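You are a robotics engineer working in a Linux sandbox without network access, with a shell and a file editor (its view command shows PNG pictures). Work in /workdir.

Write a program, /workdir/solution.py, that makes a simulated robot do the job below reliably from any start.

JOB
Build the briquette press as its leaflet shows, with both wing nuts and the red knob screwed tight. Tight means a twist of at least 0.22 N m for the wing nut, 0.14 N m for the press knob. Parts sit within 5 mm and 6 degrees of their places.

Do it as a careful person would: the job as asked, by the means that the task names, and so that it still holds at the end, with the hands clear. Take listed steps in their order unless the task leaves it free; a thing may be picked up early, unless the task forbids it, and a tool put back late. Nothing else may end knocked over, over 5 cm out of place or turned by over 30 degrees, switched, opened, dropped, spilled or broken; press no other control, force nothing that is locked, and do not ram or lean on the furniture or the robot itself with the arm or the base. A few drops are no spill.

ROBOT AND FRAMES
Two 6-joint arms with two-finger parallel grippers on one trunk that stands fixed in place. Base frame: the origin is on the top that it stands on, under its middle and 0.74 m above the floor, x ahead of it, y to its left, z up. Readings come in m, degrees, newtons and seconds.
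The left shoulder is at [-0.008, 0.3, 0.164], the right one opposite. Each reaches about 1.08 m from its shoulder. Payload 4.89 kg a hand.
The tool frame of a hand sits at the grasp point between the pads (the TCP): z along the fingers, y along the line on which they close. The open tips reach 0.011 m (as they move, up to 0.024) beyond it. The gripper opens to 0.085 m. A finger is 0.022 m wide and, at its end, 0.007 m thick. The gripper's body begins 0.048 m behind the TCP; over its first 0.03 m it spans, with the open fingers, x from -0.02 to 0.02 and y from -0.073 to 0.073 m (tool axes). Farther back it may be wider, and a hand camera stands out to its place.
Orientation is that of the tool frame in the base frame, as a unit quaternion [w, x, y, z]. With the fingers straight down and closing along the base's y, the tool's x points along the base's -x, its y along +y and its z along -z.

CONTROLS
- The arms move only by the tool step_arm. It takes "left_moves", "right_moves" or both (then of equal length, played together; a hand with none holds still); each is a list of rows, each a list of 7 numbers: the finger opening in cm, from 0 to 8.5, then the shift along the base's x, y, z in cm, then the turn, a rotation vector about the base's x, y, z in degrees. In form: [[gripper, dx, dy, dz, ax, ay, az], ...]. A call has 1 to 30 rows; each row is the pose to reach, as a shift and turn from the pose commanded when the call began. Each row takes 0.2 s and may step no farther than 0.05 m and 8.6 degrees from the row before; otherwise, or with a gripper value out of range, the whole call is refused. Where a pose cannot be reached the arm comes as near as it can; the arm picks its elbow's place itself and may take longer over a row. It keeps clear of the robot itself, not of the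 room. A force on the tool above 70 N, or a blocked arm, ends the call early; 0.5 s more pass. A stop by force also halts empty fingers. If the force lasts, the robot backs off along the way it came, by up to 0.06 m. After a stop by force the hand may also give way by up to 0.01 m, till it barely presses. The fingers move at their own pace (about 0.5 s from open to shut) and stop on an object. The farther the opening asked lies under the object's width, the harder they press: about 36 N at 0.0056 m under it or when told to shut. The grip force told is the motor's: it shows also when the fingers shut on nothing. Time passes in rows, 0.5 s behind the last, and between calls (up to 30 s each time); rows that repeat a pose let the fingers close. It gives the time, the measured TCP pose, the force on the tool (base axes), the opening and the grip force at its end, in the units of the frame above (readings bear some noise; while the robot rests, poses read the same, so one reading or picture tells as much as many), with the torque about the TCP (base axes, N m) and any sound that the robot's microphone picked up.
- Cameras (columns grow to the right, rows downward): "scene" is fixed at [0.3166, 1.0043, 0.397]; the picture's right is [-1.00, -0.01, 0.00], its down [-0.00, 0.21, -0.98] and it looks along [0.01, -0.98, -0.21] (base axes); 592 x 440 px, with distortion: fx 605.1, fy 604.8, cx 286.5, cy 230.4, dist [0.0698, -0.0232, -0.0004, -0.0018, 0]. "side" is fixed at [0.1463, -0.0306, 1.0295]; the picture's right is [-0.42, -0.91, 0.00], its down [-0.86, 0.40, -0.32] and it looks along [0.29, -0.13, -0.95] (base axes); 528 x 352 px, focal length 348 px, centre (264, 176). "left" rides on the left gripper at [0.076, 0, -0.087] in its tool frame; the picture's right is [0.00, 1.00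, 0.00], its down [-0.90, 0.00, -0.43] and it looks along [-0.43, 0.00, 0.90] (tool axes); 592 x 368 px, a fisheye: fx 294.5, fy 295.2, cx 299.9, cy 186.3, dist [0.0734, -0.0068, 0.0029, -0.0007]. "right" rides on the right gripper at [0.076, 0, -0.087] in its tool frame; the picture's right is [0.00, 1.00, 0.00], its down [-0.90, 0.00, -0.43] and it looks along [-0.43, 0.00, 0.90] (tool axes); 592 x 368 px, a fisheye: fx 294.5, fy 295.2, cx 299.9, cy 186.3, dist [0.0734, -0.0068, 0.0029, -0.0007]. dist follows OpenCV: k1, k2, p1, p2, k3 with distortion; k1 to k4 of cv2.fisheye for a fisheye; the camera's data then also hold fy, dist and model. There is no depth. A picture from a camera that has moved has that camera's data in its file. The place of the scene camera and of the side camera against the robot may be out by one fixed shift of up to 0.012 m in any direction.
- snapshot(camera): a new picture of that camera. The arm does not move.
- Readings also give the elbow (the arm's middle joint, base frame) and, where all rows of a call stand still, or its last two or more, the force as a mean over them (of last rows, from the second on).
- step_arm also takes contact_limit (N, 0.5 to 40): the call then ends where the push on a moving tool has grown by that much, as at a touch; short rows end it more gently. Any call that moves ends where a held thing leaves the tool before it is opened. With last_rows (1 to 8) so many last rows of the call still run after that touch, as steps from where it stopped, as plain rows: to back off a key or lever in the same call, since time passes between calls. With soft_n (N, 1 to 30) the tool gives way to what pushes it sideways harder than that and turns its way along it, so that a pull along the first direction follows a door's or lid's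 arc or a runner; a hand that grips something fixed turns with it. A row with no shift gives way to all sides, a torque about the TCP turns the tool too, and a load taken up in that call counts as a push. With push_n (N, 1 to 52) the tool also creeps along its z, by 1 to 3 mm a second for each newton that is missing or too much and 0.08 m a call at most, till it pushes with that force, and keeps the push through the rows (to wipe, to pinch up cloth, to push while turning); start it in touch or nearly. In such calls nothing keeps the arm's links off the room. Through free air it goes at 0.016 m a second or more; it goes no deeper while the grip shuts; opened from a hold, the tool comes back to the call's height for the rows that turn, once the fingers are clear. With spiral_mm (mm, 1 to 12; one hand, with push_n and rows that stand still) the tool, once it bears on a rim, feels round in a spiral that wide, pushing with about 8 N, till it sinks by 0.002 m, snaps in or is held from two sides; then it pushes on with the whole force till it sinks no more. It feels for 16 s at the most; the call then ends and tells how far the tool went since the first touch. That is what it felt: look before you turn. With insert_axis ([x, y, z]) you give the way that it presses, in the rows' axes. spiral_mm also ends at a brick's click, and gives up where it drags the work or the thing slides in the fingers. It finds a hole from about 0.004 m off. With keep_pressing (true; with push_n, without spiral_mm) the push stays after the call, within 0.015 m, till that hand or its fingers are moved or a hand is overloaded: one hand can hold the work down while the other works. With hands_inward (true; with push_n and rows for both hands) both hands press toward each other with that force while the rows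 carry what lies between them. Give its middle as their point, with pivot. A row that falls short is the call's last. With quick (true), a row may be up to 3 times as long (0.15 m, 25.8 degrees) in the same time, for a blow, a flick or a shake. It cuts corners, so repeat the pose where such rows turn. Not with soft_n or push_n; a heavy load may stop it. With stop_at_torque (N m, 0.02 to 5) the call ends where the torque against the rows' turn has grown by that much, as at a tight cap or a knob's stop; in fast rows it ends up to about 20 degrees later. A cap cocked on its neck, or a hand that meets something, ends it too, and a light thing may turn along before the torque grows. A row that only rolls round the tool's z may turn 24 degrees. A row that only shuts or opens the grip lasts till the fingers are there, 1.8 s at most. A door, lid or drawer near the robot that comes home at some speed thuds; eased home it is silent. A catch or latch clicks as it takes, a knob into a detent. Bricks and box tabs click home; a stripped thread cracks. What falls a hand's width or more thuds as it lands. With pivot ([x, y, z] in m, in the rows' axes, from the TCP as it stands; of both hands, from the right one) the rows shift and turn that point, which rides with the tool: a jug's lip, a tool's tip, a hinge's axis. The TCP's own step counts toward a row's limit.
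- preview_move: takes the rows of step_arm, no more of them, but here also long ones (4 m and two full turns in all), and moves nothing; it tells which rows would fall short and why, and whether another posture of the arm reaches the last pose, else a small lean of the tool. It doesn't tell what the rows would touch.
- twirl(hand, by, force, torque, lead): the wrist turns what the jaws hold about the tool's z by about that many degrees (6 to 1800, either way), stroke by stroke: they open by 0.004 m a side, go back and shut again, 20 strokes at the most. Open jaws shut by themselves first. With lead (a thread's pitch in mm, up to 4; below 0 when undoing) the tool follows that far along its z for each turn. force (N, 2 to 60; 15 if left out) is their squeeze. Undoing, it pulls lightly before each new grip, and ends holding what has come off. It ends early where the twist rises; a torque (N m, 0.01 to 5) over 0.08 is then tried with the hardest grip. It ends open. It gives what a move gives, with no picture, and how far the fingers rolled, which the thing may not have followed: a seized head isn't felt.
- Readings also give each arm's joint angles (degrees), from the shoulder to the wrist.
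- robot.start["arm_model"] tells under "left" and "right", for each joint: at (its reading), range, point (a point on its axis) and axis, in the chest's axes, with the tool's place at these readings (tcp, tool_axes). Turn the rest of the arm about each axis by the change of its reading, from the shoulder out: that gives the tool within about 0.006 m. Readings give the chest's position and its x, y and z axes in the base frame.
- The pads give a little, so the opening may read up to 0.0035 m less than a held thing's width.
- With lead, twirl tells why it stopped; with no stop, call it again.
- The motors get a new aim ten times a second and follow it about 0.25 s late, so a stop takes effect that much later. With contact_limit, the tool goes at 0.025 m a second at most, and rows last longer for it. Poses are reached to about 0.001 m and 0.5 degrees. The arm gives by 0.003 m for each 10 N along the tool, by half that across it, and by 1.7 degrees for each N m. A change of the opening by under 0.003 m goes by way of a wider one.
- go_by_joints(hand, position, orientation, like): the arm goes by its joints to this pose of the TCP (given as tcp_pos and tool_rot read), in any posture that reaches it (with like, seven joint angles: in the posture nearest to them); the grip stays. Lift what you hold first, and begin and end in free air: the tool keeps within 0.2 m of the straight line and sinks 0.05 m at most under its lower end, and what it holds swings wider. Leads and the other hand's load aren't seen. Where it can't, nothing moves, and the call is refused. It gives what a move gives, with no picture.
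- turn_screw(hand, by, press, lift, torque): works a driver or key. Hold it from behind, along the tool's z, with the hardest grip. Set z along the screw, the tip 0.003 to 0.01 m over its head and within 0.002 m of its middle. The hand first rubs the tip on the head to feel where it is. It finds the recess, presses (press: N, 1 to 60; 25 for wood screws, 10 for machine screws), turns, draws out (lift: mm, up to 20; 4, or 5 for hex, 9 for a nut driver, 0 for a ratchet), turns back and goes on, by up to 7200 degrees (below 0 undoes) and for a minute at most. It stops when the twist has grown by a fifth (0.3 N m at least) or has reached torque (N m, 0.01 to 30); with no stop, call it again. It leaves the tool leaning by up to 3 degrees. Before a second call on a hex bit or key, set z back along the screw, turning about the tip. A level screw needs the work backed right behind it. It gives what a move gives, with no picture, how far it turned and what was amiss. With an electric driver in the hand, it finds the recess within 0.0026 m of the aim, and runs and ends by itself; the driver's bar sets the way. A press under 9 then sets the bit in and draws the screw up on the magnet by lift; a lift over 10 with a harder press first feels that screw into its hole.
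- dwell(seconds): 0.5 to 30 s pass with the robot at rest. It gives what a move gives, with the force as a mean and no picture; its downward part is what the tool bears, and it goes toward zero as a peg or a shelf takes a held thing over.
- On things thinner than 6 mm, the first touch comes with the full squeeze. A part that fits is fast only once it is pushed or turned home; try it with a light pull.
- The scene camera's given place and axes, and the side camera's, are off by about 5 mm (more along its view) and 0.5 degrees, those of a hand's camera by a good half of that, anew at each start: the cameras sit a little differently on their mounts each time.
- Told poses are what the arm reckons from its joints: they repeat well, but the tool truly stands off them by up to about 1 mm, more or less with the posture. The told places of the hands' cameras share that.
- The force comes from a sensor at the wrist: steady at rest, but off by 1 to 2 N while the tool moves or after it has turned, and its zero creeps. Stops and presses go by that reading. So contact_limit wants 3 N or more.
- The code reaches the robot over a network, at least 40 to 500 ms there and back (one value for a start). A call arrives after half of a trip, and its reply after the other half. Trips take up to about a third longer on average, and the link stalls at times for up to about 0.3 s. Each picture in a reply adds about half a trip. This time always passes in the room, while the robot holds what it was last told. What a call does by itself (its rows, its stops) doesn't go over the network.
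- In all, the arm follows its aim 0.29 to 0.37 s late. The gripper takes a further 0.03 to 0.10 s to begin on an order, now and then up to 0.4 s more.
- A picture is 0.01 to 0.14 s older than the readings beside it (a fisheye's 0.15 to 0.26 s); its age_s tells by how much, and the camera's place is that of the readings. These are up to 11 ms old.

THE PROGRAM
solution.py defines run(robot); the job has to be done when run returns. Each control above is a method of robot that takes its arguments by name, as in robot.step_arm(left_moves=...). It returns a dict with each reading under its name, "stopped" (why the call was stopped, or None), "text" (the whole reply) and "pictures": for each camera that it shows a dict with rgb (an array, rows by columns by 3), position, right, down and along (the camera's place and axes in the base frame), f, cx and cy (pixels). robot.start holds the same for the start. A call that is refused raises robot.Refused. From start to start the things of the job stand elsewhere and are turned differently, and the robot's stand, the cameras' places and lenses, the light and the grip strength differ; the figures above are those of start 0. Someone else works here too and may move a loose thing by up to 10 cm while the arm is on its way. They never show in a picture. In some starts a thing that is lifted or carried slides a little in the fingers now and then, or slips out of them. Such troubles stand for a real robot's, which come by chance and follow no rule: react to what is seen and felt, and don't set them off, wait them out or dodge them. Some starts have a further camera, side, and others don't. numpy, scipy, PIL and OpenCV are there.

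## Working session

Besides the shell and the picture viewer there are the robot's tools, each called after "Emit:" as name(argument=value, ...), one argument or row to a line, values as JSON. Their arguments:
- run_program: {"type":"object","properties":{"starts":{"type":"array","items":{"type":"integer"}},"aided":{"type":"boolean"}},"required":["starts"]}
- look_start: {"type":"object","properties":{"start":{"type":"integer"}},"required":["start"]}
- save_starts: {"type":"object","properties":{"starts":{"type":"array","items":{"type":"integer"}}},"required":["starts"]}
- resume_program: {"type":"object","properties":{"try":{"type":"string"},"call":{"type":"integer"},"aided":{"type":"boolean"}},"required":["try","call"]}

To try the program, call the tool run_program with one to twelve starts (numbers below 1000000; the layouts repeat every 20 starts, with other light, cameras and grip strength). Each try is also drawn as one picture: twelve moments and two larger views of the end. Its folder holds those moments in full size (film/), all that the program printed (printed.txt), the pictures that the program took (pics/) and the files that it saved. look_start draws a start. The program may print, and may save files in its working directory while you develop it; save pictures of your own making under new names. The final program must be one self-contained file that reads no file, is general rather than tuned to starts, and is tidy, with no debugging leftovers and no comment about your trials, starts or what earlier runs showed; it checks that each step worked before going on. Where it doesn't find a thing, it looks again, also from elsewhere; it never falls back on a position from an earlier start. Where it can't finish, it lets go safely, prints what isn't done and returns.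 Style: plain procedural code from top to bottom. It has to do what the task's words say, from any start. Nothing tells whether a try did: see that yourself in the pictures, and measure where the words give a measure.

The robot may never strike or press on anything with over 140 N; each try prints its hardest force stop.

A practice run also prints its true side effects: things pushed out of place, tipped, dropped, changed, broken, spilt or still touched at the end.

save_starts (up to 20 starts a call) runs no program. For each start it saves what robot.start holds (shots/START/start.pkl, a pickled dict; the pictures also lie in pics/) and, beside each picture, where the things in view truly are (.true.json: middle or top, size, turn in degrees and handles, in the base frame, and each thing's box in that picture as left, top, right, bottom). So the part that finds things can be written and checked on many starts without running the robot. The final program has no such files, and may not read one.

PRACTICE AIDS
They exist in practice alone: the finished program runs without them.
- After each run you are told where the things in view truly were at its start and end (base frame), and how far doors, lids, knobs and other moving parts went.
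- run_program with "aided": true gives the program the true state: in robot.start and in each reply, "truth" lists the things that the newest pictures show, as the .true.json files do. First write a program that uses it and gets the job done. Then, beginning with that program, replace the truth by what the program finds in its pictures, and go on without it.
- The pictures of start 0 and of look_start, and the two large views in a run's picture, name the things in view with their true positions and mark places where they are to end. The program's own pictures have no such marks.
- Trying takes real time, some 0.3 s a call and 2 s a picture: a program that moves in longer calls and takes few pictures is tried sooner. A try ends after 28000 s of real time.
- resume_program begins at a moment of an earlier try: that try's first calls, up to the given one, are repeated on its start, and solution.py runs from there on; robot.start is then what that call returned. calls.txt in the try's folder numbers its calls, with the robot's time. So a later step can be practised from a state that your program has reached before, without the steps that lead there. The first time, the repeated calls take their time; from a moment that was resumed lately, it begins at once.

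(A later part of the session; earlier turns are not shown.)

```bash
cd /workdir; cat src/2_seeing.py
```

```text
# ---------------------------------------------------------------- pictures

# Ranges of hue, saturation and lightness, as logarithms relative to the bench's own colour.
COLOURS = {
    "bench": ((-0.09, 0.08), (-0.22, 0.25), (-1.5, 1.0)),
    "green": ((0.5, 9.0), (-9.0, -0.2), (-2.0, 2.0)),
    "blue": ((-0.6, 0.4), (-9.0, -0.95), (-2.0, 2.0)),
    "red": ((-9.0, -0.55), (-0.3, 9.0), (-3.0, 2.0)),
    "brass": ((0.33, 9.0), (-0.15, 9.0), (-2.0, 2.0)),
    "beech": ((0.06, 0.33), (0.08, 0.7), (-1.5, 1.0)),
    "pine": ((0.05, 0.3), (-0.25, 0.3), (-1.0, 1.0)),
    "mahogany": ((-0.5, -0.09), (0.05, 0.9), (-2.0, 0.5)),
    "grey": ((-0.25, 0.25), (-0.95, -0.15), (-3.0, 2.0)),
    "white": ((-0.2, 0.2), (-0.9, -0.25), (0.2, 2.0)),
}
# The share of a part's outline that usually shows as edges, where that is less than most of it.
USUAL_EDGES = {"pin": 0.6, "nut": 0.55, "plunger": 0.7}
UNLIKELY, LIKELY, SURE = 0.25, 0.6, 0.85


def make_view(picture, mount, hand):
    """A hand camera's picture with its colours put relative to the bench."""
    rgb = picture["rgb"].astype(np.float32) + 4
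    red, green, blue = cv2.split(np.log(cv2.GaussianBlur(rgb, (0, 0), 0.8)))
    warm, yellow = red - green, green - blue
    wood = (warm > 0.13) & (warm < 0.45) & (yellow > 0.15) & (yellow < 0.55) & (green > np.log(45))
    if wood.sum() < 500:
        wood[:] = True
    bench = [np.median(channel[wood]) for channel in (warm, yellow, green)]
    warm, yellow = warm - bench[0], yellow - bench[1]
    rgb /= np.exp([bench[2] + bench[0], bench[2], bench[2] - bench[1]])
    detail = rgb @ np.float32([[1 / 3, 1.5, 0], [1 / 3, -1.5, 1.5], [1 / 3, 0, -1.5]])
    detail = np.dstack([cv2.GaussianBlur(detail[..., k], (0, 0), blur) for k, blur in enumerate((0.6, 1.0, 1.0))])
    told = shift(*picture["position"])
    axes = np.column_stack([picture["right"], picture["down"], picture["along"]])
    told[:3, :3] = Rotation.from_matrix(axes).as_matrix()
    view = {"told": told, "camera": told @ mount, "hand": hand, "dist": picture["dist"],
            "focal": np.array([picture["f"], picture["fy"]]),
            "centre": np.array([picture["cx"], picture["cy"]]) - 0.5,
            "tones": np.dstack([yellow - 1.15 * warm, yellow + warm, green - bench[2]]),
            "detail": detail, "masks": {}, "levels": {}}
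    view["tints"] = view["tones"] * np.float32([0.25, 0.45, 0])
    beside_fingers = np.ones(green.shape, np.float32)
    for solid in hand["shape"]["solids"][:FINGER_SOLIDS]:
        pixels = project(view, apply(hand["pose"], solid["skin"]))
        cv2.fillConvexPoly(beside_fingers, cv2.convexHull(pixels.astype(np.int32)), 0)
    view["open"] = cv2.erode(beside_fingers, np.ones((21, 21), np.uint8))
    return view


def project(view, points):
    local = (points - view["camera"][:3, 3]) @ view["camera"][:3, :3]
    off_axis = np.hypot(local[..., 0], local[..., 1]) + 1e-12
    angle = np.arctan2(off_axis, local[..., 2])
    bent = angle * np.polyval([*view["dist"][3::-1], 1], angle * angle)
    return view["centre"] + view["focal"] * local[..., :2] * (bent / off_axis)[..., None]


def in_frame(view, pixels):
    height, width = view["tones"].shape[:2]
    return (pixels[..., 0] > 3) & (pixels[..., 0] < width - 4) & (pixels[..., 1] > 3) & (pixels[..., 1] < height - 4)


def sample(image, pixels, method=cv2.INTER_LINEAR):
    return cv2.remap(image, pixels.astype(np.float32), None, method, borderMode=cv2.BORDER_REPLICATE)


def colour_mask(view, colour):
    if colour not in view["masks"]:
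        low, high = np.array(COLOURS[colour]).T
        view["masks"][colour] = ((view["tones"] > low) & (view["tones"] < high)).all(axis=2).astype(np.float32)
    return view["masks"][colour]


def in_sight(view, points, things):
    """Which points lie in the picture with neither the fingers nor one of the things before them."""
    eye = view["camera"][:3, 3]
    seen = in_frame(view, project(view, points))
    rays = (points - eye) / norm(points - eye, axis=1, keepdims=True)
    for thing in [view["hand"]] + things:
        offset = middle_of(thing) - eye
        close = np.flatnonzero(seen & (offset @ offset - (rays @ offset) ** 2 < thing["shape"]["reach"] ** 2))
        if len(close):
            to_thing = inv(thing["pose"])
            local, local_eye = apply(to_thing, points[close]), apply(to_thing, eye)
            for solid in thing["shape"]["solids"][:FINGER_SOLIDS]:
                seen[close] &= ~blocks_sight(solid, local, local_eye)
    return seen


# ---------------------------------------------------------------- fitting outlines

def outline(thing, view, others):
    """The visible edge points of a thing, their tangents, and which of them bound a dark hole."""
    eye = apply(inv(thing["pose"]), view["camera"][:3, 3])
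    edges = []
    for solid in thing["shape"]["solids"]:
        edges += [(*edge, False) for edge in solid["edges"]]
        bottom, top = solid["span"]
        if "radius" in solid and top - bottom > 0.006:
            bearing = np.arctan2(eye[1], eye[0] - solid["x"])
            spread = np.arccos(min(1, solid["radius"] / np.hypot(eye[1], eye[0] - solid["x"])))
            for angle in (bearing - spread, bearing + spread) if spread else ():
                x, y = solid["x"] + solid["radius"] * np.cos(angle), solid["radius"] * np.sin(angle)
                edges.append((*segment([x, y, bottom], [x, y, top], 0.004), False))
    for x, radius, z, dark in thing["shape"]["holes"]:
        edges.append((*circle([x * MM, 0, z * MM], radius * MM, 0.003), dark))
    points = apply(thing["pose"], np.vstack([edge[0] for edge in edges]))
    tangents = np.vstack([edge[1] for edge in edges]) @ thing["pose"][:3, :3].T
    dark = np.concatenate([np.full(len(edge[0]), edge[2]) for edge in edges])
    seen = in_sight(view, points, [thing] + without(others, thing))
    return points[seen], tangents[seen], dark[seen]


def picture_normals(view, points, tangents):
    pixels = project(view, points)
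    along = project(view, points + 1e-4 * tangents) - pixels
    along /= norm(along, axis=-1, keepdims=True) + 1e-12
    return pixels, along[..., ::-1] * [1, -1]


def match_edges(thing, view, others, reach):
    """Seeks the picture's edge within reach pixels of each point of the outline.

    Gives the points, how many pixels off the edges lie, how strong they are, and by how many
    pixels each point moves towards its edge per metre along x, y and z.
    """
    points, tangents, dark = outline(thing, view, others)
    if not len(points):
        return points, np.zeros(0), np.zeros(0), points
    pixels, normals = picture_normals(view, points, tangents)
    steps = np.arange(-reach - 1, reach + 1.01, 0.5)
    lines = pixels[:, None] + normals[:, None] * steps[:, None]
    aside = (normals[:, ::-1] * [1, -1])[:, None]
    # The gleam along a lying pin has sharper edges than the pin itself, so that is sought by tint alone.
    image = view["tints" if thing["kind"] == "pin" and abs(thing["pose"][2, 2]) < 0.9 else "detail"]
    profiles = np.mean([sample(image, lines + k * aside, cv2.INTER_CUBIC) for k in (-1.2, 0, 1.2)], axis=0)
    slopes, steps = profiles[:, 2:] - profiles[:, :-2], steps[2:-2]
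    contrast = norm(slopes, axis=2)
    contrast[dark] *= slopes[dark][..., 0] < 0
    before, here, after = contrast[:, :-2], contrast[:, 1:-1], contrast[:, 2:]
    peaks = here * ((here >= before) & (here > after))
    best = np.arange(len(points)), np.argmax(np.sqrt(peaks) * np.exp(-0.7 * (steps / reach) ** 2), axis=1)
    between = (before[best] - after[best]) / (before[best] - 2 * here[best] + after[best] - 1e-9)
    gains = [((project(view, points + step) - pixels) * normals).sum(axis=1) for step in 1e-4 * np.eye(3)]
    return points, steps[best[1]] + 0.25 * np.clip(between, -1, 1), peaks[best], np.column_stack(gains) / 1e-4


def motion_gains(points, gains, pose):
    """Pixels moved per metre along, and per degree about, the axes of the pose."""
    turning = np.radians(np.cross(points - pose[:3, 3], gains))
    return np.hstack([gains @ pose[:3, :3], turning @ pose[:3, :3]])


def nudge(motion):
    return shift(*motion[:3]) @ turn(*motion[3:])


# How far a fit may be expected to move a thing: along x, y, z, then about x, y, z.
STANDING = np.array([0.003, 0.003, 0, 0, 0, 3])
SWAYING = np.array([0.001, 0.001, 0, 1, 1, 0])
LEVEL = np.array([0.005, 0.005, 0.005, 0, 0, 10])
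ASKEW = np.array([0.005, 0.005, 0.005, 10, 10, 10])
FIXED = np.zeros(6)
CAMERA_PLAY = np.array([0.001, 0.001, 0.001, 0.1, 0.1, 0.1])


def fit(groups, views, others, play=STANDING, reaches=(4, 3, 2), axes=np.eye(4), camera_play=FIXED):
    """Moves each group of things as one, and if asked the camera on its mount, till the
    outlines lie on the pictures' edges."""
    motions = np.zeros((len(groups) + 1, 6))
    everything = sum(groups, []) + without(others, *sum(groups, []))
    for reach in reaches:
        normal_matrix, pull = np.eye(motions.size), -motions.ravel()
        pivots = [shift(*middle_of(group[0]) - axes[:3, 3]) @ axes for group in groups]
        for index, group in enumerate(groups):
            columns = np.r_[6 * index:6 * index + 6, motions.size - 6:motions.size]
            for thing, view in product(group, views):
                points, offsets, contrast, gains = match_edges(thing, view, everything, reach)
                weights = np.clip(contrast / 0.05, 0, 1) ** 2 / (1 + (3 * offsets / reach) ** 2)
                rows = np.hstack([motion_gains(points, gains, pivots[index]) * play,
                                  -motion_gains(points, gains, view["camera"]) * camera_play])
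                normal_matrix[np.ix_(columns, columns)] += rows.T @ (rows * weights[:, None])
                pull[columns] += rows.T @ (weights * offsets)
        steps = np.linalg.solve(normal_matrix, pull).reshape(-1, 6)
        motions += steps
        for group, pivot, step in zip(groups, pivots, steps):
            move_all(group, pivot @ nudge(step * play) @ inv(pivot))
        for view in views:
            view["camera"] = view["camera"] @ nudge(steps[-1] * camera_play)


def edge_shares(thing, views, others, motions, upright=1.0):
    """For each small motion of a thing, the share of its outline that then lies along edges.
    What runs up and down the picture counts with the weight upright."""
    total, count = np.zeros(len(motions)), 2
    for view in views:
        points, tangents, _ = outline(thing, view, others)
        if len(points):
            every = 1 + len(points) * len(motions) * len(views) // 200000
            moved = points[::every] @ motions[:, :3, :3].transpose(0, 2, 1) + motions[:, None, :3, 3]
            pixels, normals = project(view, moved), picture_normals(view, points, tangents)[1][::every]
            weights = every * normals ** 2 @ [upright, 1]
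            normals *= max(1.2, MM * view["focal"][0] / norm(middle_of(thing) - view["camera"][:3, 3]))
            across, along = [norm(sample(view["detail"], pixels + step) - sample(view["detail"], pixels - step), axis=2)
                             for step in (normals, normals[:, ::-1] * [1, -1])]
            total += np.clip((across - 2 * along - 0.015) / 0.05, 0, 1) @ weights
            count += weights.sum()
    return total / count


def slides(thing, span, turns, axes=np.eye(4)):
    """Motions of a thing in the x-y plane of the axes, with so many steps of turn about their z."""
    pivot = shift(*middle_of(thing) - axes[:3, 3]) @ axes
    angles = np.arange(-turns, turns + 1) * np.degrees(0.0018 / thing["shape"]["reach"])
    if thing["shape"]["round"] and abs(thing["pose"][:3, 2] @ axes[:3, 2]) > 0.99:
        angles, span = [0], 2 * span
    steps = np.arange(-span, span + 1e-6, 0.0015)
    shifts = np.array([shift(x, y) for x, y in product(steps, steps)])
    return pivot @ np.vstack([shifts @ turn(z=angle) for angle in angles]) @ inv(pivot)


def best_slide(thing, views, others):
    """The small motion on the bench that brings the thing's outline onto the most edges."""
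    motions = slides(thing, 0.009, 3)
    travelled = norm((motions @ thing["pose"])[:, :3, 3] - thing["pose"][:3, 3], axis=1)
    return motions[(edge_shares(thing, views, others, motions) - 10 * travelled / len(views)).argmax()]


def times_seen(thing, views, others):
    """In how many of the views a thing should show, counting one that shows half of it as half."""
    core = apply(thing["pose"], thing["shape"]["core"])
    return sum(in_sight(view, core, without(others, thing)).mean() for view in views)


def colour_share(thing, views, others):
    """The share of a thing's visible body that has its colour."""
    coloured = []
    core = apply(thing["pose"], thing["shape"]["core"])
    for view in views:
        pixels = project(view, core[in_sight(view, core, without(others, thing))]).round().astype(int)
        coloured += list(colour_mask(view, thing["shape"]["colour"])[pixels[:, 1], pixels[:, 0]])
    return sum(coloured) / (len(coloured) + 2)


def edge_share(thing, views, others, upright=1.0):
    return edge_shares(thing, views, others, np.eye(4)[None], upright)[0]


def likeness(thing, views, others, enough_colour=0.22):
    """How well the pictures agree that the thing is where it is thought to be; about 1 if it is.
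    Little of its own colour is asked for, since the metal parts mirror what is around them."""
    edges = edge_share(thing, views, others) / USUAL_EDGES.get(thing["kind"], 0.8)
    return edges * min(1, colour_share(thing, views, others) / enough_colour)


def pin_down(thing, views, others):
    """Corrects the pose of a thing that is within a centimetre of it; tells whether it is there."""
    thing["pose"] = best_slide(thing, views, others) @ thing["pose"]
    fit([[thing]], views, others)
    return likeness(thing, views, others) > LIKELY


# ---------------------------------------------------------------- searching the bench

CELL = 0.003
AREA = np.stack(np.meshgrid(np.arange(0.0, 0.66, CELL), np.arange(-0.58, 0.36, CELL), indexing="ij"), axis=-1)
LEVELS = np.arange(0.005, 0.22, 0.008)


def area_at(height):
    return np.dstack([AREA, np.full(AREA.shape[:2], height)])


def colour_votes(views, colour, height):
    """For each cell of the area, the share of the views that see this colour at this height."""
    votes, voters = 0, 0.3
    for view in views:
        if height not in view["levels"]:
            pixels = project(view, area_at(height)).astype(np.float32)
            view["levels"][height] = pixels, in_frame(view, pixels) & (sample(view["open"], pixels) > 0.5)
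        pixels, valid = view["levels"][height]
        votes, voters = votes + valid * sample(colour_mask(view, colour), pixels), voters + valid
    return (votes / voters).astype(np.float32)


def candidates(kind, views, height, others):
    """Poses of a part that stands at this height, the likeliest first: its colour fills it and ends around it."""
    form, stance = SHAPES[kind], shift(z=height)
    yaws = np.arange(0, 1 if form["round"] else 180, 4 if form["reach"] > 0.065 else 10)
    heights = apply(stance, form["core"])[:, 2]
    levels = LEVELS[(LEVELS > heights.min() - MM) & (LEVELS < heights.max() + MM)][::-1]
    levels = levels[::1 + len(levels) // 6]
    votes = [colour_votes(views, form["colour"], level) ** 2 for level in levels]
    half = int(form["reach"] / CELL) + 5
    offsets = CELL * np.arange(-half, half + 1)
    grid = np.stack(np.meshgrid(offsets, offsets, levels, indexing="ij"), axis=-1)
    weights = levels - levels.min() + 0.02
    scores = []
    for yaw in yaws:
        local = apply(inv(turn(z=yaw) @ stance), grid)
        inside = weights * is_inside(form, local)
        around = weights * (abs(distance_to_solids(form["solids"], local) - 0.007) < 0.005)
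        kernel = inside / (inside.sum() + 1e-9) - around / around.sum()
        scores.append(sum(cv2.filter2D(vote, -1, kernel[..., k], borderType=cv2.BORDER_REPLICATE)
                          for k, vote in enumerate(votes)))
    score, best_yaw = np.max(scores, axis=0), np.argmax(scores, axis=0)
    for shelf in of_kind(others, "shelf"):
        score[distance_to(shelf, area_at(0.07)) < 0] *= 0.3
    for clutter in of_kind(others, "clutter"):
        score[cKDTree(skin_of(clutter)[:, :2]).query(AREA, distance_upper_bound=0.01)[0] < 0.01] *= 0.3
    while score.max() > 0.08:
        cell = np.unravel_index(score.argmax(), score.shape)
        yield shift(*AREA[cell]) @ turn(z=yaws[best_yaw[cell]]) @ stance
        score[norm(AREA - AREA[cell], axis=2) < max(0.02, form["reach"] / 3)] = 0


def overlaps(thing, others):
    core = apply(thing["pose"], thing["shape"]["core"])
    return any(is_inside(other["shape"], apply(inv(other["pose"]), core)).mean() > 0.3 for other in others)


def find(kind, count, views, others, heights=(0,)):
    """Up to count parts of a kind that stand at one of these heights, apart from the things already known."""
    rated = []
    for height in heights:
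        guesses = (new_thing(kind, pose) for pose in candidates(kind, views, height, others))
        for thing in islice((guess for guess in guesses if not overlaps(guess, others)), 30):
            sure = [other for rating, other in rated if rating > SURE]
            if len(sure) == count:
                return sure
            if pin_down(thing, views, others + sure) and not overlaps(thing, sure):
                rated.append((likeness(thing, views, others + sure, enough_colour=0.5), thing))
    found = []
    for rating, thing in sorted(rated, key=lambda entry: -entry[0]):
        if rating > LIKELY and len(found) < count and not overlaps(thing, others + found):
            found.append(thing)
    return found


def find_shelf(views):
    """The shelf behind the parts, sought just before the leaflet that stands on it."""
    paper = (colour_votes(views, "white", 0.068) > 0.55).astype(np.uint8)
    paper = cv2.morphologyEx(paper, cv2.MORPH_OPEN, np.ones((1, 25), np.uint8))
    columns = np.flatnonzero(paper.any(axis=0))
    if len(columns) < 60:
        return []
    shelf = new_thing("shelf", shift(np.median(AREA[paper.argmax(axis=0)[columns], columns, 0]) - 0.01))
    shifts = np.array([shift(x * MM) for x in range(-9, 10)])
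    move_all([shelf], shifts[edge_shares(shelf, views, [], shifts).argmax()])
    return [shelf]


def find_clutter(views, things):
    """Where no view shows bare bench and no known thing stands, something low is taken to lie."""
    covered = cv2.morphologyEx((colour_votes(views, "bench", LEVELS[0]) < 0.1).astype(np.uint8),
                               cv2.MORPH_OPEN, np.ones((3, 3), np.uint8))
    heights = np.minimum(0.04, 2.5 * CELL * cv2.distanceTransform(covered, cv2.DIST_L2, 3))
    tops = np.dstack([AREA, heights])[::2, ::2][covered[::2, ::2] > 0]
    for thing in things:
        tops = tops[distance_to(thing, tops * [1, 1, 0] + 0.012 * UP) > 0.012]
    tops = tops[sum(in_sight(view, tops * [1, 1, 0], things) for view in views) >= 2]
    skin = np.vstack([tops, tops * [1, 1, 0.3]])
    form = {"solids": [], "colour": None, "holes": (), "skin": skin, "middle": np.zeros(3), "reach": 1}
    return {"kind": "clutter", "shape": form, "pose": np.eye(4), "seat": None}


# ---------------------------------------------------------------- finding what has fallen

def stray_colour(view, colour, things):
    """A picture that is high in small patches of a colour that no known thing accounts for, and
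    low where a part of that colour would show if it were there."""
    covered, known, littered = np.zeros((3, *view["open"].shape), np.float32)
    for thing in things:
        for solid in thing["shape"]["solids"] if thing["shape"]["colour"] else ():
            hull = cv2.convexHull(project(view, apply(thing["pose"], solid["skin"])).round().astype(np.int32))
            cv2.fillConvexPoly(known if thing["shape"]["colour"] == colour else covered, hull, 1)
    shelf_top = area_at(0.068)[AREA[..., 0] > shelf_edge(things)]
    pixels = project(view, np.vstack([shelf_top, skin_of(of_kind(things, "clutter")[0])]))
    littered[tuple(pixels[in_frame(view, pixels)].astype(int).T[::-1])] = 0.8
    unknown = view["open"] * (1 - cv2.dilate(known, np.ones((5, 5), np.uint8)))
    mask = colour_mask(view, colour)
    stray = mask * (1 - cv2.dilate(littered, np.ones((11, 11), np.uint8))) - (1 - mask) * (1 - 0.6 * covered)
    stray = cv2.GaussianBlur(unknown * stray, (0, 0), 1.5) - cv2.blur(unknown * mask, (101, 101))
    return np.pad(stray[1:-1, 1:-1], 1)


def support(views, points):
    """For each view, its stray colour at these points."""
    return np.array([sample(view["stray"], project(view, points)) for view in views])


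def fill_patches(form, views, poses, play, chance):
    """Shuffles poses of a shape's middle about till it covers as much stray colour as it can; gives the best few."""
    body = form["core"][chance.choice(len(form["core"]), 60)] - form["middle"]
    breadth, scores = inv(np.cov(body.T)), np.full(len(poses), -np.inf)
    for size, kept in ((4, 150), (2, 50), (0.7, 8)):
        for _ in range(25):
            steps = size * play * chance.normal(size=(len(poses), 6)) * chance.random((len(poses), 1))
            tried = poses.copy()
            tried[:, :3, :3] = Rotation.from_rotvec(steps[:, 3:], degrees=True).as_matrix() @ poses[:, :3, :3]
            tried[:, :3, 3] += steps[:, :3]
            points = body @ tried[:, :3, :3].transpose(0, 2, 1)
            tried[:, 2, 3] = np.maximum(tried[:, 2, 3], 1.5 * MM - points[..., 2].min(axis=1))
            eyes = np.array([view["camera"][:3, 3] - tried[:, :3, 3] for view in views])
            eyes = np.einsum("vpi,pij->vpj", eyes, tried[:, :3, :3])
            areas = np.sqrt((eyes @ breadth * eyes).sum(axis=2)) / norm(eyes, axis=2)
            rated = (areas * support(views, points + tried[:, None, :3, 3]).mean(axis=2)).sum(axis=0)
            better = rated > scores
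            poses[better], scores[better] = tried[better], rated[better]
        order = np.argsort(-scores)
        cells = np.c_[poses[:, :3, 3] / 0.012, 3 * poses[:, :3, 2], 3 * poses[:, :3, 0] * (not form["round"])].round()
        best = order[np.sort(np.unique(cells[order], axis=0, return_index=True)[1])[:kept]]
        poses, scores = poses[best], scores[best]
    return poses @ shift(*-form["middle"])


def evidence(part, views, things):
    """How much of a part's outline lies closely on edges, less how much does not."""
    total = 0
    for view in views:
        points, offsets, contrast, _ = match_edges(part, view, things, 3)
        if len(points):
            _, cells, crowds = np.unique(project(view, points) // 4, axis=0, return_inverse=True, return_counts=True)
            total += (np.clip(contrast / 0.06, 0, 1) * np.exp(-offsets ** 2) - 0.35) @ (1 / crowds[cells.ravel()])
    return total * min(1, colour_share(part, views, things) / 0.5) * (not overlaps(part, things))


def settle(kind, pose, play, views, things):
    """A part fitted to the views from this pose on, and laid on the bench if it is close to it."""
    part = new_thing(kind, pose)
    fit([[part]], views, things, play, (7, 5, 3, 2))
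    lowest = skin_of(part)[:, 2].min()
    if lowest < 0.004:
        move_all([part], shift(z=-lowest))
        play = play * [1, 1, 0, 0.2, 0.2, 1]
    fit([[part]], views, things, play, (3, 2))
    return {**part, "evidence": evidence(part, views, things) * (1 if play[3] else 1.15)}


def likeliest(guesses):
    return max(guesses, key=lambda guess: guess["evidence"])


def find_fallen(kind, views, things, around=(0.4, -0.13, 0), radius=0.45):
    """A part that is not among the known things, at any height and slant, as a list."""
    form, chance = SHAPES[kind], np.random.default_rng(len(views))
    views = [{**view, "stray": stray_colour(view, form["colour"], things)} for view in views]
    spots = np.vstack([area_at(level)[::2, ::2] for level in LEVELS])
    weights = np.maximum(support(views, spots).sum(axis=0, dtype=float), 0.01) ** 4
    weights *= norm(spots - around, axis=2) < radius
    spots = chance.choice(spots.reshape(-1, 3), 600, p=weights.ravel() / weights.sum())
    finalists = [settle(kind, part["pose"], STANDING, views, things) for part in find(kind, 1, views, things)]
    for (roll, spin), play in product(STANCES[kind], (LEVEL, ASKEW)):
        poses = np.array([shift(*spot) @ turn(z=chance.uniform(0, 360)) for spot in spots]) @ turn(x=roll) @ turn(z=spin)
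        poses = [*fill_patches(form, views, poses, play, chance), *(part["pose"] for part in finalists[-1:] if play[3])]
        guesses = [settle(kind, pose, play, views, things) for pose in poses]
        for step in 0.7 * play * chance.normal(size=(8, 6)):
            best = likeliest(guesses)
            kick = shift(*step[:3]) @ turn_about(middle_of(best), step[3:])
            guesses.append(settle(kind, kick @ best["pose"], play, views, things))
        finalists.append(likeliest(guesses))
    finalists = [part for part in finalists if norm(middle_of(part) - around) < radius
                 and part["evidence"] > 8 and likeness(part, views, things) > LIKELY]
    return finalists and [likeliest(finalists)]
```

```bash
cd /workdir; cat src/3_room.py src/4_planning.py
```

```text
# ---------------------------------------------------------------- room to move

UPPER_ARM, FOREARM, WRIST_LINK, TOOL_LENGTH = 0.425, 0.392, 0.1, 0.242
MOST_ROLL = 170
TRUNK = np.array([[0, 0, 0.04, 0.065], [0, 0.04, 0.12, 0.05], [0, -0.04, 0.12, 0.05]])
CRUISING_HEIGHT, LOWEST_CRUISE = 0.245, 0.15
CARRYING_ROOM = 0.012
# How far a part may slide down in the fingers without leaving them.
SLIDE = 0.03


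def posture(hand, tool):
    """How the arm stands for this tool pose: whether it reaches it, its wrist's roll, and its
    links before and behind the elbow as balls (x, y, z, radius)."""
    root, offset = hand["root"], hand["offset"]
    wrist = apply(tool, [0, 0, -TOOL_LENGTH])
    x, y, _ = wrist - root
    heading = np.arctan2(y, x) - np.arcsin(np.clip(offset / np.hypot(x, y), -1, 1))
    ahead = np.array([np.cos(heading), np.sin(heading), 0])
    aside = np.cross(UP, ahead)
    outward = np.cross(tool[:3, 2], aside)
    outward /= norm(outward) + 1e-9
    bend = wrist - WRIST_LINK * outward
    out, high = (bend - root) @ ahead, (bend - root)[2]
    span = np.clip(np.hypot(out, high), 0.135, 0.8)
    pitch = np.arctan2(high, out) + np.arccos((UPPER_ARM ** 2 + span ** 2 - FOREARM ** 2) / (2 * UPPER_ARM * span))
    elbow = root + UPPER_ARM * (np.cos(pitch) * ahead + np.sin(pitch) * UP)
    aside *= offset
    near_links = [(root - 0.15 * UP, root, 0.075), (root, root + 1.15 * aside, 0.066),
                  (root + aside, elbow + aside, 0.046)]
    far_links = [(elbow, bend - aside, 0.04), (bend - 1.2 * aside, bend, 0.05),
                 (bend - 0.02 * outward, wrist, 0.05), (wrist, wrist + 0.06 * tool[:3, 2], 0.042)]
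    near, far = [np.vstack([np.linspace([*start, radius], [*end, radius], 2 + int(norm(end - start) / 0.03))
                            for start, end, radius in links]) for links in (near_links, far_links)]
    roll = np.degrees(np.arctan2(np.cross(outward, tool[:3, 0]) @ tool[:3, 2], -outward @ tool[:3, 0]))
    folded = (norm(far[:, :3] - root, axis=1) - far[:, 3]).min() < 0.105
    reaches = out > 0.06 and not folded and span < 0.8 and abs(roll) < MOST_ROLL
    return {"reaches": reaches, "roll": roll, "near": near, "far": far}


def roll_at(hand, tool):
    return posture(hand, tool)["roll"]


def gap(mover, things, most=0.03):
    """The least distance between one thing and the others, counted up to most."""
    middle, reach = middle_of(mover), mover["shape"]["reach"] + most
    for thing in things:
        if thing["kind"] == "shelf":
            most = min(most, distance_to(thing, skin_of(mover)).min())
        elif norm(middle_of(thing) - middle) < reach + thing["shape"]["reach"]:
            skin = skin_of(thing)
            most = distance_to(mover, skin[norm(skin - middle, axis=1) < reach]).min(initial=most)
    return most


def gap_to_links(thing, balls):
    return (distance_to(thing, balls[:, :3]) - balls[:, 3]).min() - 0.01


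def room_at(hand, tool, opening, things, load=None):
    """The room left around the arm, the hand and what it holds; below zero where they collide."""
    arm = posture(hand, tool)
    if not arm["reaches"]:
        return -1
    movers = [hand_at(tool, opening)]
    if load:
        movers += [{**load["part"], "pose": shift(z=-drop) @ tool @ inv(load["grasp"])}
                   for drop in (0, SLIDE - CARRYING_ROOM)]
    behind_pads = np.vstack([solid["skin"] for solid in movers[0]["shape"]["solids"][4:]])
    gaps = [apply(movers[0]["pose"], behind_pads)[:, 2].min(), (arm["far"][:, 2] - arm["far"][:, 3]).min() - 0.04]
    gaps += [skin_of(mover)[:, 2].min() + 0.005 for mover in movers[2:]]
    body = hand["body"]
    gaps += [min(gap(mover, things), gap_to_links(mover, np.vstack([arm["near"], body]))) for mover in movers]
    gaps.append((norm(arm["far"][:, None, :3] - body[:, :3], axis=2) - arm["far"][:, 3:] - body[:, 3]).min() - 0.01)
    lowest_link = gaps[1] + 0.01
    return min(gaps + [gap_to_links(thing, arm["far"]) for thing in things
                       if middle_of(thing)[2] + thing["shape"]["reach"] > lowest_link])


def raised_to(tool, height):
    return shift(z=max(0, height - tool[2, 3])) @ tool


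def overhead(hand, tool):
    """The pose over this one at cruising height, or as high as the arm reaches there."""
    poses = [raised_to(tool, height) for height in np.linspace(CRUISING_HEIGHT, LOWEST_CRUISE, 10)]
    return max(poses, key=lambda pose: posture(hand, pose)["reaches"])


def backed_off(tool, distance=0.045):
    return tool @ shift(z=-distance)


def room_on_way(hand, tool, opening, things):
    """The least room on the way to a tool pose: down from above, and at last along the fingers."""
    room = np.inf
    for pose in (tool, backed_off(tool, 0.02), backed_off(tool), shift(z=0.035) @ backed_off(tool)):
        room = min(room, room_at(hand, pose, opening, things))
        if room < 0:
            return room
    return room if posture(hand, raised_to(backed_off(tool), LOWEST_CRUISE))["reaches"] else -1


def glide(hand, start, end, stride=0.04, swing=8.0):
    """Poses on the straight way between two tool poses, turning the way that the wrist can."""
    leans = [lean_of(-pose[:3, 2]) for pose in (start, end)]
    yaw = yaw_of(start @ DOWN)
    change = wrap(yaw_of(end @ DOWN) - yaw)
    change += 360 * round((roll_at(hand, end) - roll_at(hand, start) - change) / 360)
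    count = 1 + int(max(norm(end[:3, 3] - start[:3, 3]) / stride, (abs(change) + norm(leans[1] - leans[0])) / swing))
    return [shift(*start[:3, 3] + share * (end[:3, 3] - start[:3, 3]))
            @ turn(*leans[0] + share * (leans[1] - leans[0])) @ turn(z=yaw + share * change) @ DOWN
            for share in np.arange(1, count + 1) / count]


def route(hand, goal, things):
    """The corners of a way for a load that rises once, and no sooner or higher than it must."""
    start = hand["tool"]
    lowest = min(start[2, 3] + SLIDE, goal[2, 3])
    ends = [shift(z=lowest - pose[2, 3]) @ pose for pose in (start, goal)]
    track = ends[:1] + glide(hand, *ends, stride=0.02)
    heights = []
    for tool in track:
        rooms = {}
        for height in np.arange(lowest, lowest + 0.3, 0.015):
            rooms[height] = room_at(hand, raised_to(tool, height), hand["width"], things, hand["load"])
            if rooms[height] > CARRYING_ROOM:
                break
        heights.append(max(rooms, key=lambda height: rooms[height] - 0.02 * height))
    heights = maximum_filter1d(heights, 3)
    heights = np.minimum(np.maximum.accumulate(heights), np.maximum.accumulate(np.maximum(heights, goal[2, 3])[::-1])[::-1])
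    bends = [0, *np.flatnonzero(abs(np.diff(heights, 2)) > MM) + 1, -1]
    return [raised_to(track[index], heights[index]) for index in bends] + [goal]


# ---------------------------------------------------------------- choosing grips

def grip(width, point, depth, floor=2, spin=0, roll=0, drawback=0):
    """A way to grip a part, in mm: its width there, the gripped point, how far the fingertips reach
    past it, the lowest height on the part that they may reach, and the turn of the closing line
    from y. A grip with a drawback of 6 or more only serves to shift the part on the bench."""
    return {"width": width * MM, "frame": shift(*np.multiply(point, MM)) @ turn(z=spin) @ turn(x=roll),
            "depth": depth * MM, "floor": floor * MM, "drawback": drawback, "firm": drawback < 6}


GRIPS = {
    "pin": [grip(10, (0, 0, 85), 14, 35, spin=90), grip(10, (0, 0, 55), 14, spin=90, drawback=6)],
    "disc": [grip(36, (0, 0, 8), 4.5, spin=90)],
    "pipe": [grip(41, (0, 0, 58), 14, spin=90)],
    "plate": [grip(58, (0, 0, 5), 11, -8)] + [grip(26, (x, 0, 5), 3.5, 0, spin=90, drawback=6) for x in (32, -32)],
    "nut": [grip(18, (0, 0, 8), 5.5, spin=spin, drawback=abs(spin) / 15) for spin in (0, 15, -15)]
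    + [grip(41.5, (0, 0, 19), 8, spin=90 + spin, drawback=6 + abs(spin) / 18) for spin in (0, 18, -18)],
    "plunger": [grip(34, (0, 0, 85), 15, 64, spin=90)] + [grip(34, (0, 0, z), 12, spin=90, drawback=6) for z in (50, 20)],
    "bar": [grip(36, (0, 0, 13), 10)]
    + [grip(8, apply(turn(z=spin), (aside, 0, 28)), 4.5, 23.5, spin, drawback=6 + (spin % 90 > 0) + abs(aside) / 2)
       for spin, aside in product((90, 75, 105, 0), (0, 4, -4))]
    + [grip(width, (x, 0, 11), 9, -99, roll=roll, drawback=12)
       for (width, roll), x in product(((36, 0), (22, 90), (22, -90)), (66, -66))],
    "knob": [grip(42, (0, 0, 24), 14, spin=90), grip(22, (0, 0, 7), 5, spin=90, drawback=6)],
}
COUNTS = {"knob": 1, "plunger": 3, "bar": 1, "disc": 3, "pipe": 3, "nut": 2, "plate": 1, "pin": 3}
REVERSIBLE = ("pin", "disc", "pipe", "plate")
# The twist in N m to which the threaded parts are tightened.
TWISTS = {"nut": 0.38, "knob": 0.24}
PITCH, THREAD_LENGTH = 0.00125, 0.008
PAD_HALF_WIDTH = 0.011
FINGER_SLACK = 0.011
LEAST_ROOM, AMPLE_ROOM = 0.002, 0.01
MOST_LEAN = 66


def alike(kind, pose):
    """The poses in which a part looks the same as in this one."""
    flips = (0, 180) if kind in REVERSIBLE and tilt_of(pose) > 30 else (0,)
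    spins = (0, 180)
    if SHAPES[kind]["round"]:
        spins = np.arange(0, 360, 10) + np.degrees(np.arctan2(pose[2, 1], pose[2, 0]))
    return [pose @ turn(z=spin) @ turn_about(SHAPES[kind]["middle"] * UP, [flip, 0, 0])
            for spin, flip in product(spins, flips)]


def grasp_for(kind, way, lean, poses):
    """The tool's pose on a part for a grip, leaning about the line on which the fingers close, with the
    pads as far on as the surface under the part allows in each of its poses. None where that gives no hold."""
    frame = way["frame"] @ turn(y=lean) @ DOWN
    limits = [(frame, way["floor"])]
    for pose in poses:
        placed = pose @ frame
        if abs(placed[2, 1]) > 0.6 or tilt_of(placed @ DOWN) > MOST_LEAN:
            return None
        ground = apply(pose, SHAPES[kind]["skin"])[:, 2].min()
        limits.append((placed, ground + 1.2 * MM + abs(placed[2, 1]) * (way["width"] / 2 + FINGER_SLACK)))
    across = np.arange(-8, 9) * MM
    past = np.full(len(across), way["depth"])
    for placed, lowest in limits:
        slope, _, upward, height = placed[2]
        if upward < -0.2:
            past = np.minimum(past, (height - lowest + slope * across - PAD_HALF_WIDTH * abs(slope)) / -upward)
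    hold = np.minimum(past, PAD_HALF_WIDTH - abs(across))
    best = (hold - 0.2 * abs(across)).argmax()
    enough = 1.5 * MM if SHAPES[kind]["round"] else -MM
    return frame @ shift(across[best], 0, past[best] - tip_length(way["width"])) if hold[best] > enough else None


def roomiest(hand, options, opening, things):
    """Of options that each have a tool pose and a cost, the cheapest once lack of room is counted."""
    best = None
    for option in sorted(options, key=lambda entry: entry["cost"]):
        if best and option["cost"] >= best["cost"]:
            break
        if any((abs(option["tool"] - failed) < [0.2, 0.2, 0.1, 0.02]).all() for failed in hand["no good"]):
            continue
        room = room_on_way(hand, option["tool"], opening, things)
        cost = option["cost"] + 8 * max(0, 1 - room / AMPLE_ROOM)
        if room > LEAST_ROOM and (not best or cost < best["cost"]):
            best = {**option, "cost": cost}
    return best


def turning_cost(hand, first, second):
    roll = roll_at(hand, second)
    return abs(roll - roll_at(hand, first)) / 150 + abs(roll) / 300


def new_pick(hand, part, tool, width, cost):
    cost += turning_cost(hand, hand["tool"], tool) + 20 * abs(tool[2, 1]) + tilt_of(tool @ DOWN) / 10
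    return {"hand": hand, "part": part, "tool": tool, "width": width, "cost": cost + 2 * hand["parked"]}


def picks(hands, part, things, stance, tilts=(0, MOST_LEAN), firm=False):
    """For each hand, grip and lean that will do to set the part down in this stance with the hand
    between these tilts, the best way to take hold of it, if any."""
    kind, others = part["kind"], without(things, part)
    poses = alike(kind, part["pose"])
    for lean, way in product(range(-180, 180, 10), GRIPS[kind]):
        placed = stance @ way["frame"] @ turn(y=lean)
        if abs(placed[2, 1]) > 0.1 or not tilts[0] <= tilt_of(placed) < tilts[1] or firm > way["firm"]:
            continue
        opening = way["width"] + FINGER_SLACK
        grasps = [(pose, grasp_for(kind, way, lean, [pose, stance])) for pose in poses]
        for hand in hands:
            options = [{**new_pick(hand, part, pose @ grasp, way["width"], way["drawback"]), "grasp": grasp}
                       for pose, grasp in grasps if grasp is not None]
            pick = roomiest(hand, options, opening, others)
            if pick and gap(hand_at(pick["tool"], opening), [part]) > LEAST_ROOM:
                yield pick


def with_placing(pick, goals, things):
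    """The pick, completed by the best of these poses for the part, each given with a cost."""
    hand = pick["hand"]
    options = [{"goal": goal, "tool": goal @ pick["grasp"], "cost": cost} for cost, goal in goals]
    for option in options:
        option["cost"] += (turning_cost(hand, pick["tool"], option["tool"]) + tilt_of(option["tool"] @ DOWN) ** 2 / 600
                           + 10 * norm((option["tool"] - pick["tool"])[:2, 3]))
    placing = roomiest(hand, options, pick["width"] + FINGER_SLACK, without(things, pick["part"]))
    return placing and {**pick, "goal": placing["goal"], "cost": pick["cost"] + placing["cost"]}


def cheapest(plans):
    return min(filter(None, plans), key=lambda plan: plan["cost"], default=None)


def plan_fitting(hands, parts, place, things):
    """The best way to take one of these parts straight to a place on the assembly."""
    kind = parts[0]["kind"]
    goals = [(0, place @ turn(z=spin)) for spin in range(0, 360, 180 if kind in ("plate", "bar") else 10)]
    for tilts in [(0, 5)] if kind in TWISTS else [(0, 5), (5, 35), (35, MOST_LEAN)]:
        plan = cheapest(with_placing(pick, goals, things) for part in parts
                        for pick in picks(hands, part, things, np.eye(4), tilts, firm=True))
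        if plan:
            return plan
    return None


def clearances(part, poses, things):
    """For each pose of the part, how far points on it are from all else, seen from above."""
    points = np.array([apply(pose, part["shape"]["skin"][::5]) for pose in poses])
    others = without(things, part, *of_kind(things, "shelf"))
    nearest = cKDTree(np.vstack([skin_of(thing)[:, :2] for thing in others]))
    return np.min([nearest.query(points[..., :2], distance_upper_bound=0.06)[0], shelf_edge(things) - 0.03 - points[..., 0],
                   distance_to(of_kind(things, "base")[0], points * [1, 1, 0]) - 0.03], axis=0)


def free_places(hands, part, stance, things):
    """Poses, each with a cost, in which the part could rest on bare bench with room around it."""
    poses = [shift(*spot) @ turn(z=yaw) @ stance
             for spot, yaw in product(AREA[48:-40:8, 64:-56:8].reshape(-1, 2), range(0, 360, 30))
             if min(norm(spot - hand["root"][:2]) for hand in hands) > 0.28]
    rooms = clearances(part, poses, things).min(axis=1)
    places = [(100 * max(0, 0.05 - room), pose) for room, pose in zip(rooms, poses) if room > min(0.022, rooms.max() / 2)]
    return sorted(places, key=lambda place: place[0] + 10 * norm((place[1] - part["pose"])[:2, 3]))[:500]


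def can_go_on(hands, part, pose, stances, things):
    """Whether the part, once in this pose, could be turned into one of these stances or, given none, be fitted."""
    there, others = {**part, "pose": pose}, without(things, part)
    if not stances:
        return any(picks(hands, there, others, np.eye(4), (0, 5), firm=True))
    return any(any(picks(hands, there, others, stance, (35, 45))) for stance in stances)


def plan_shifting(hands, parts, things):
    """The best way to put one of these parts down in a free place: upright, or else so that it can be righted."""
    kind = parts[0]["kind"]
    stances = [resting(kind, *way) for way in STANCES[kind]]
    for index, part in product(range(kind == "pin", len(stances)), parts):
        if index and tilt_of(part["pose"]) < 20:
            continue
        best_first = sorted(picks(hands, part, things, stances[index]), key=lambda pick: pick["cost"])
        places = free_places(hands, part, stances[index], things) if best_first else []
        places = list(islice((place for place in places if can_go_on(hands, part, place[1], stances[:index], things)),
                             20 if index else 120))
        plan = cheapest(islice(filter(None, (with_placing(pick, places, things) for pick in best_first)), 4))
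        if plan:
            return plan
    return None


def plan_clearing(hands, parts, things):
    """The best way to take away a loose neighbour that keeps the fingers from one of these parts."""
    pairs = product(parts, without(loose(things, *COUNTS), *parts))
    for part, neighbour in sorted(pairs, key=lambda pair: gap(pair[0], pair[1:], 0.06)):
        if gap(part, [neighbour], 0.06) < 0.06 and plan_shifting(hands, [part], without(things, neighbour)):
            plan = plan_shifting(hands, [neighbour], things)
            if plan:
                return plan
    return None


def ways_out(part, things):
    """Free shifts along the bench that give a hemmed-in part more room, the best first."""
    axis, others = part["pose"][:3, 2], without(things, part)
    tightest, ways = min(gap(part, others), 0) - 0.002, []
    for angle in np.degrees(np.arctan2(axis[1], axis[0])) + np.arange(0, 360, 15):
        steps = np.arange(0, 0.125, 0.01)[:, None] * turn(z=angle)[:3, 0]
        poses = [shift(*step) @ part["pose"] for step in steps]
        free = np.cumprod([gap({**part, "pose": pose}, others) > tightest and pose[1, 3] > -0.46 for pose in poses])
        rooms = np.minimum(clearances(part, poses, things), 0.04).mean(axis=1)
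        rolls_away = SHAPES[part["kind"]]["round"] and abs(np.cross(axis, steps[1])[2]) > 0.003
        gains = free * (rooms - rooms[0] - 0.05 * norm(steps, axis=1)) * (0.2 if rolls_away else 1)
        ways.append((gains.max(), steps[gains.argmax()]))
    return [way for gain, way in sorted(ways, key=lambda entry: -entry[0]) if gain > 0]


def crests_of(part):
    """Points along the top of a part."""
    skin = skin_of(part)
    neighbours = cKDTree(skin[:, :2]).query_ball_point(skin[:, :2], 0.012)
    crests = skin[[point[2] > skin[near, 2].max() - MM for point, near in zip(skin, neighbours)]]
    return crests[np.unique((crests[:, :2] / 0.015).round(), axis=0, return_index=True)[1]]


def plan_dragging(hands, parts, things):
    """The best way to draw one of these parts towards free bench, with the shut fingertips pressed on top of it."""
    presses = [turn(z=yaw) @ turn(y=lean) @ shift(-PAD_HALF_WIDTH * np.sign(lean), 0, tip_length(0)) @ DOWN
               for yaw, lean in product(range(0, 360, 30), (0, 20, -20, 40, -40))]
    for part, way in ((part, way) for part in parts for way in ways_out(part, things)[:4]):
        swept = [{**thing, "pose": shift(*-share * way) @ thing["pose"]}
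                 for thing in without(things, part) for share in np.linspace(0, 1, 4)]
        tools = [(shift(*crest) @ press, 100 * norm((crest - middle_of(part))[:2]))
                 for crest, press in product(crests_of(part), presses)]
        plan = cheapest(roomiest(hand, [new_pick(hand, part, tool, 0, cost) for tool, cost in tools], 0, swept)
                        for hand in hands)
        if plan:
            return {**plan, "grasp": inv(part["pose"]) @ plan["tool"], "goal": shift(*way) @ part["pose"]}
    return None


def plan_laying_out(hands, parts, things):
    plans = (planner(hands, parts, things) for planner in (plan_shifting, plan_clearing, plan_dragging))
    return next(filter(None, plans), None)
```

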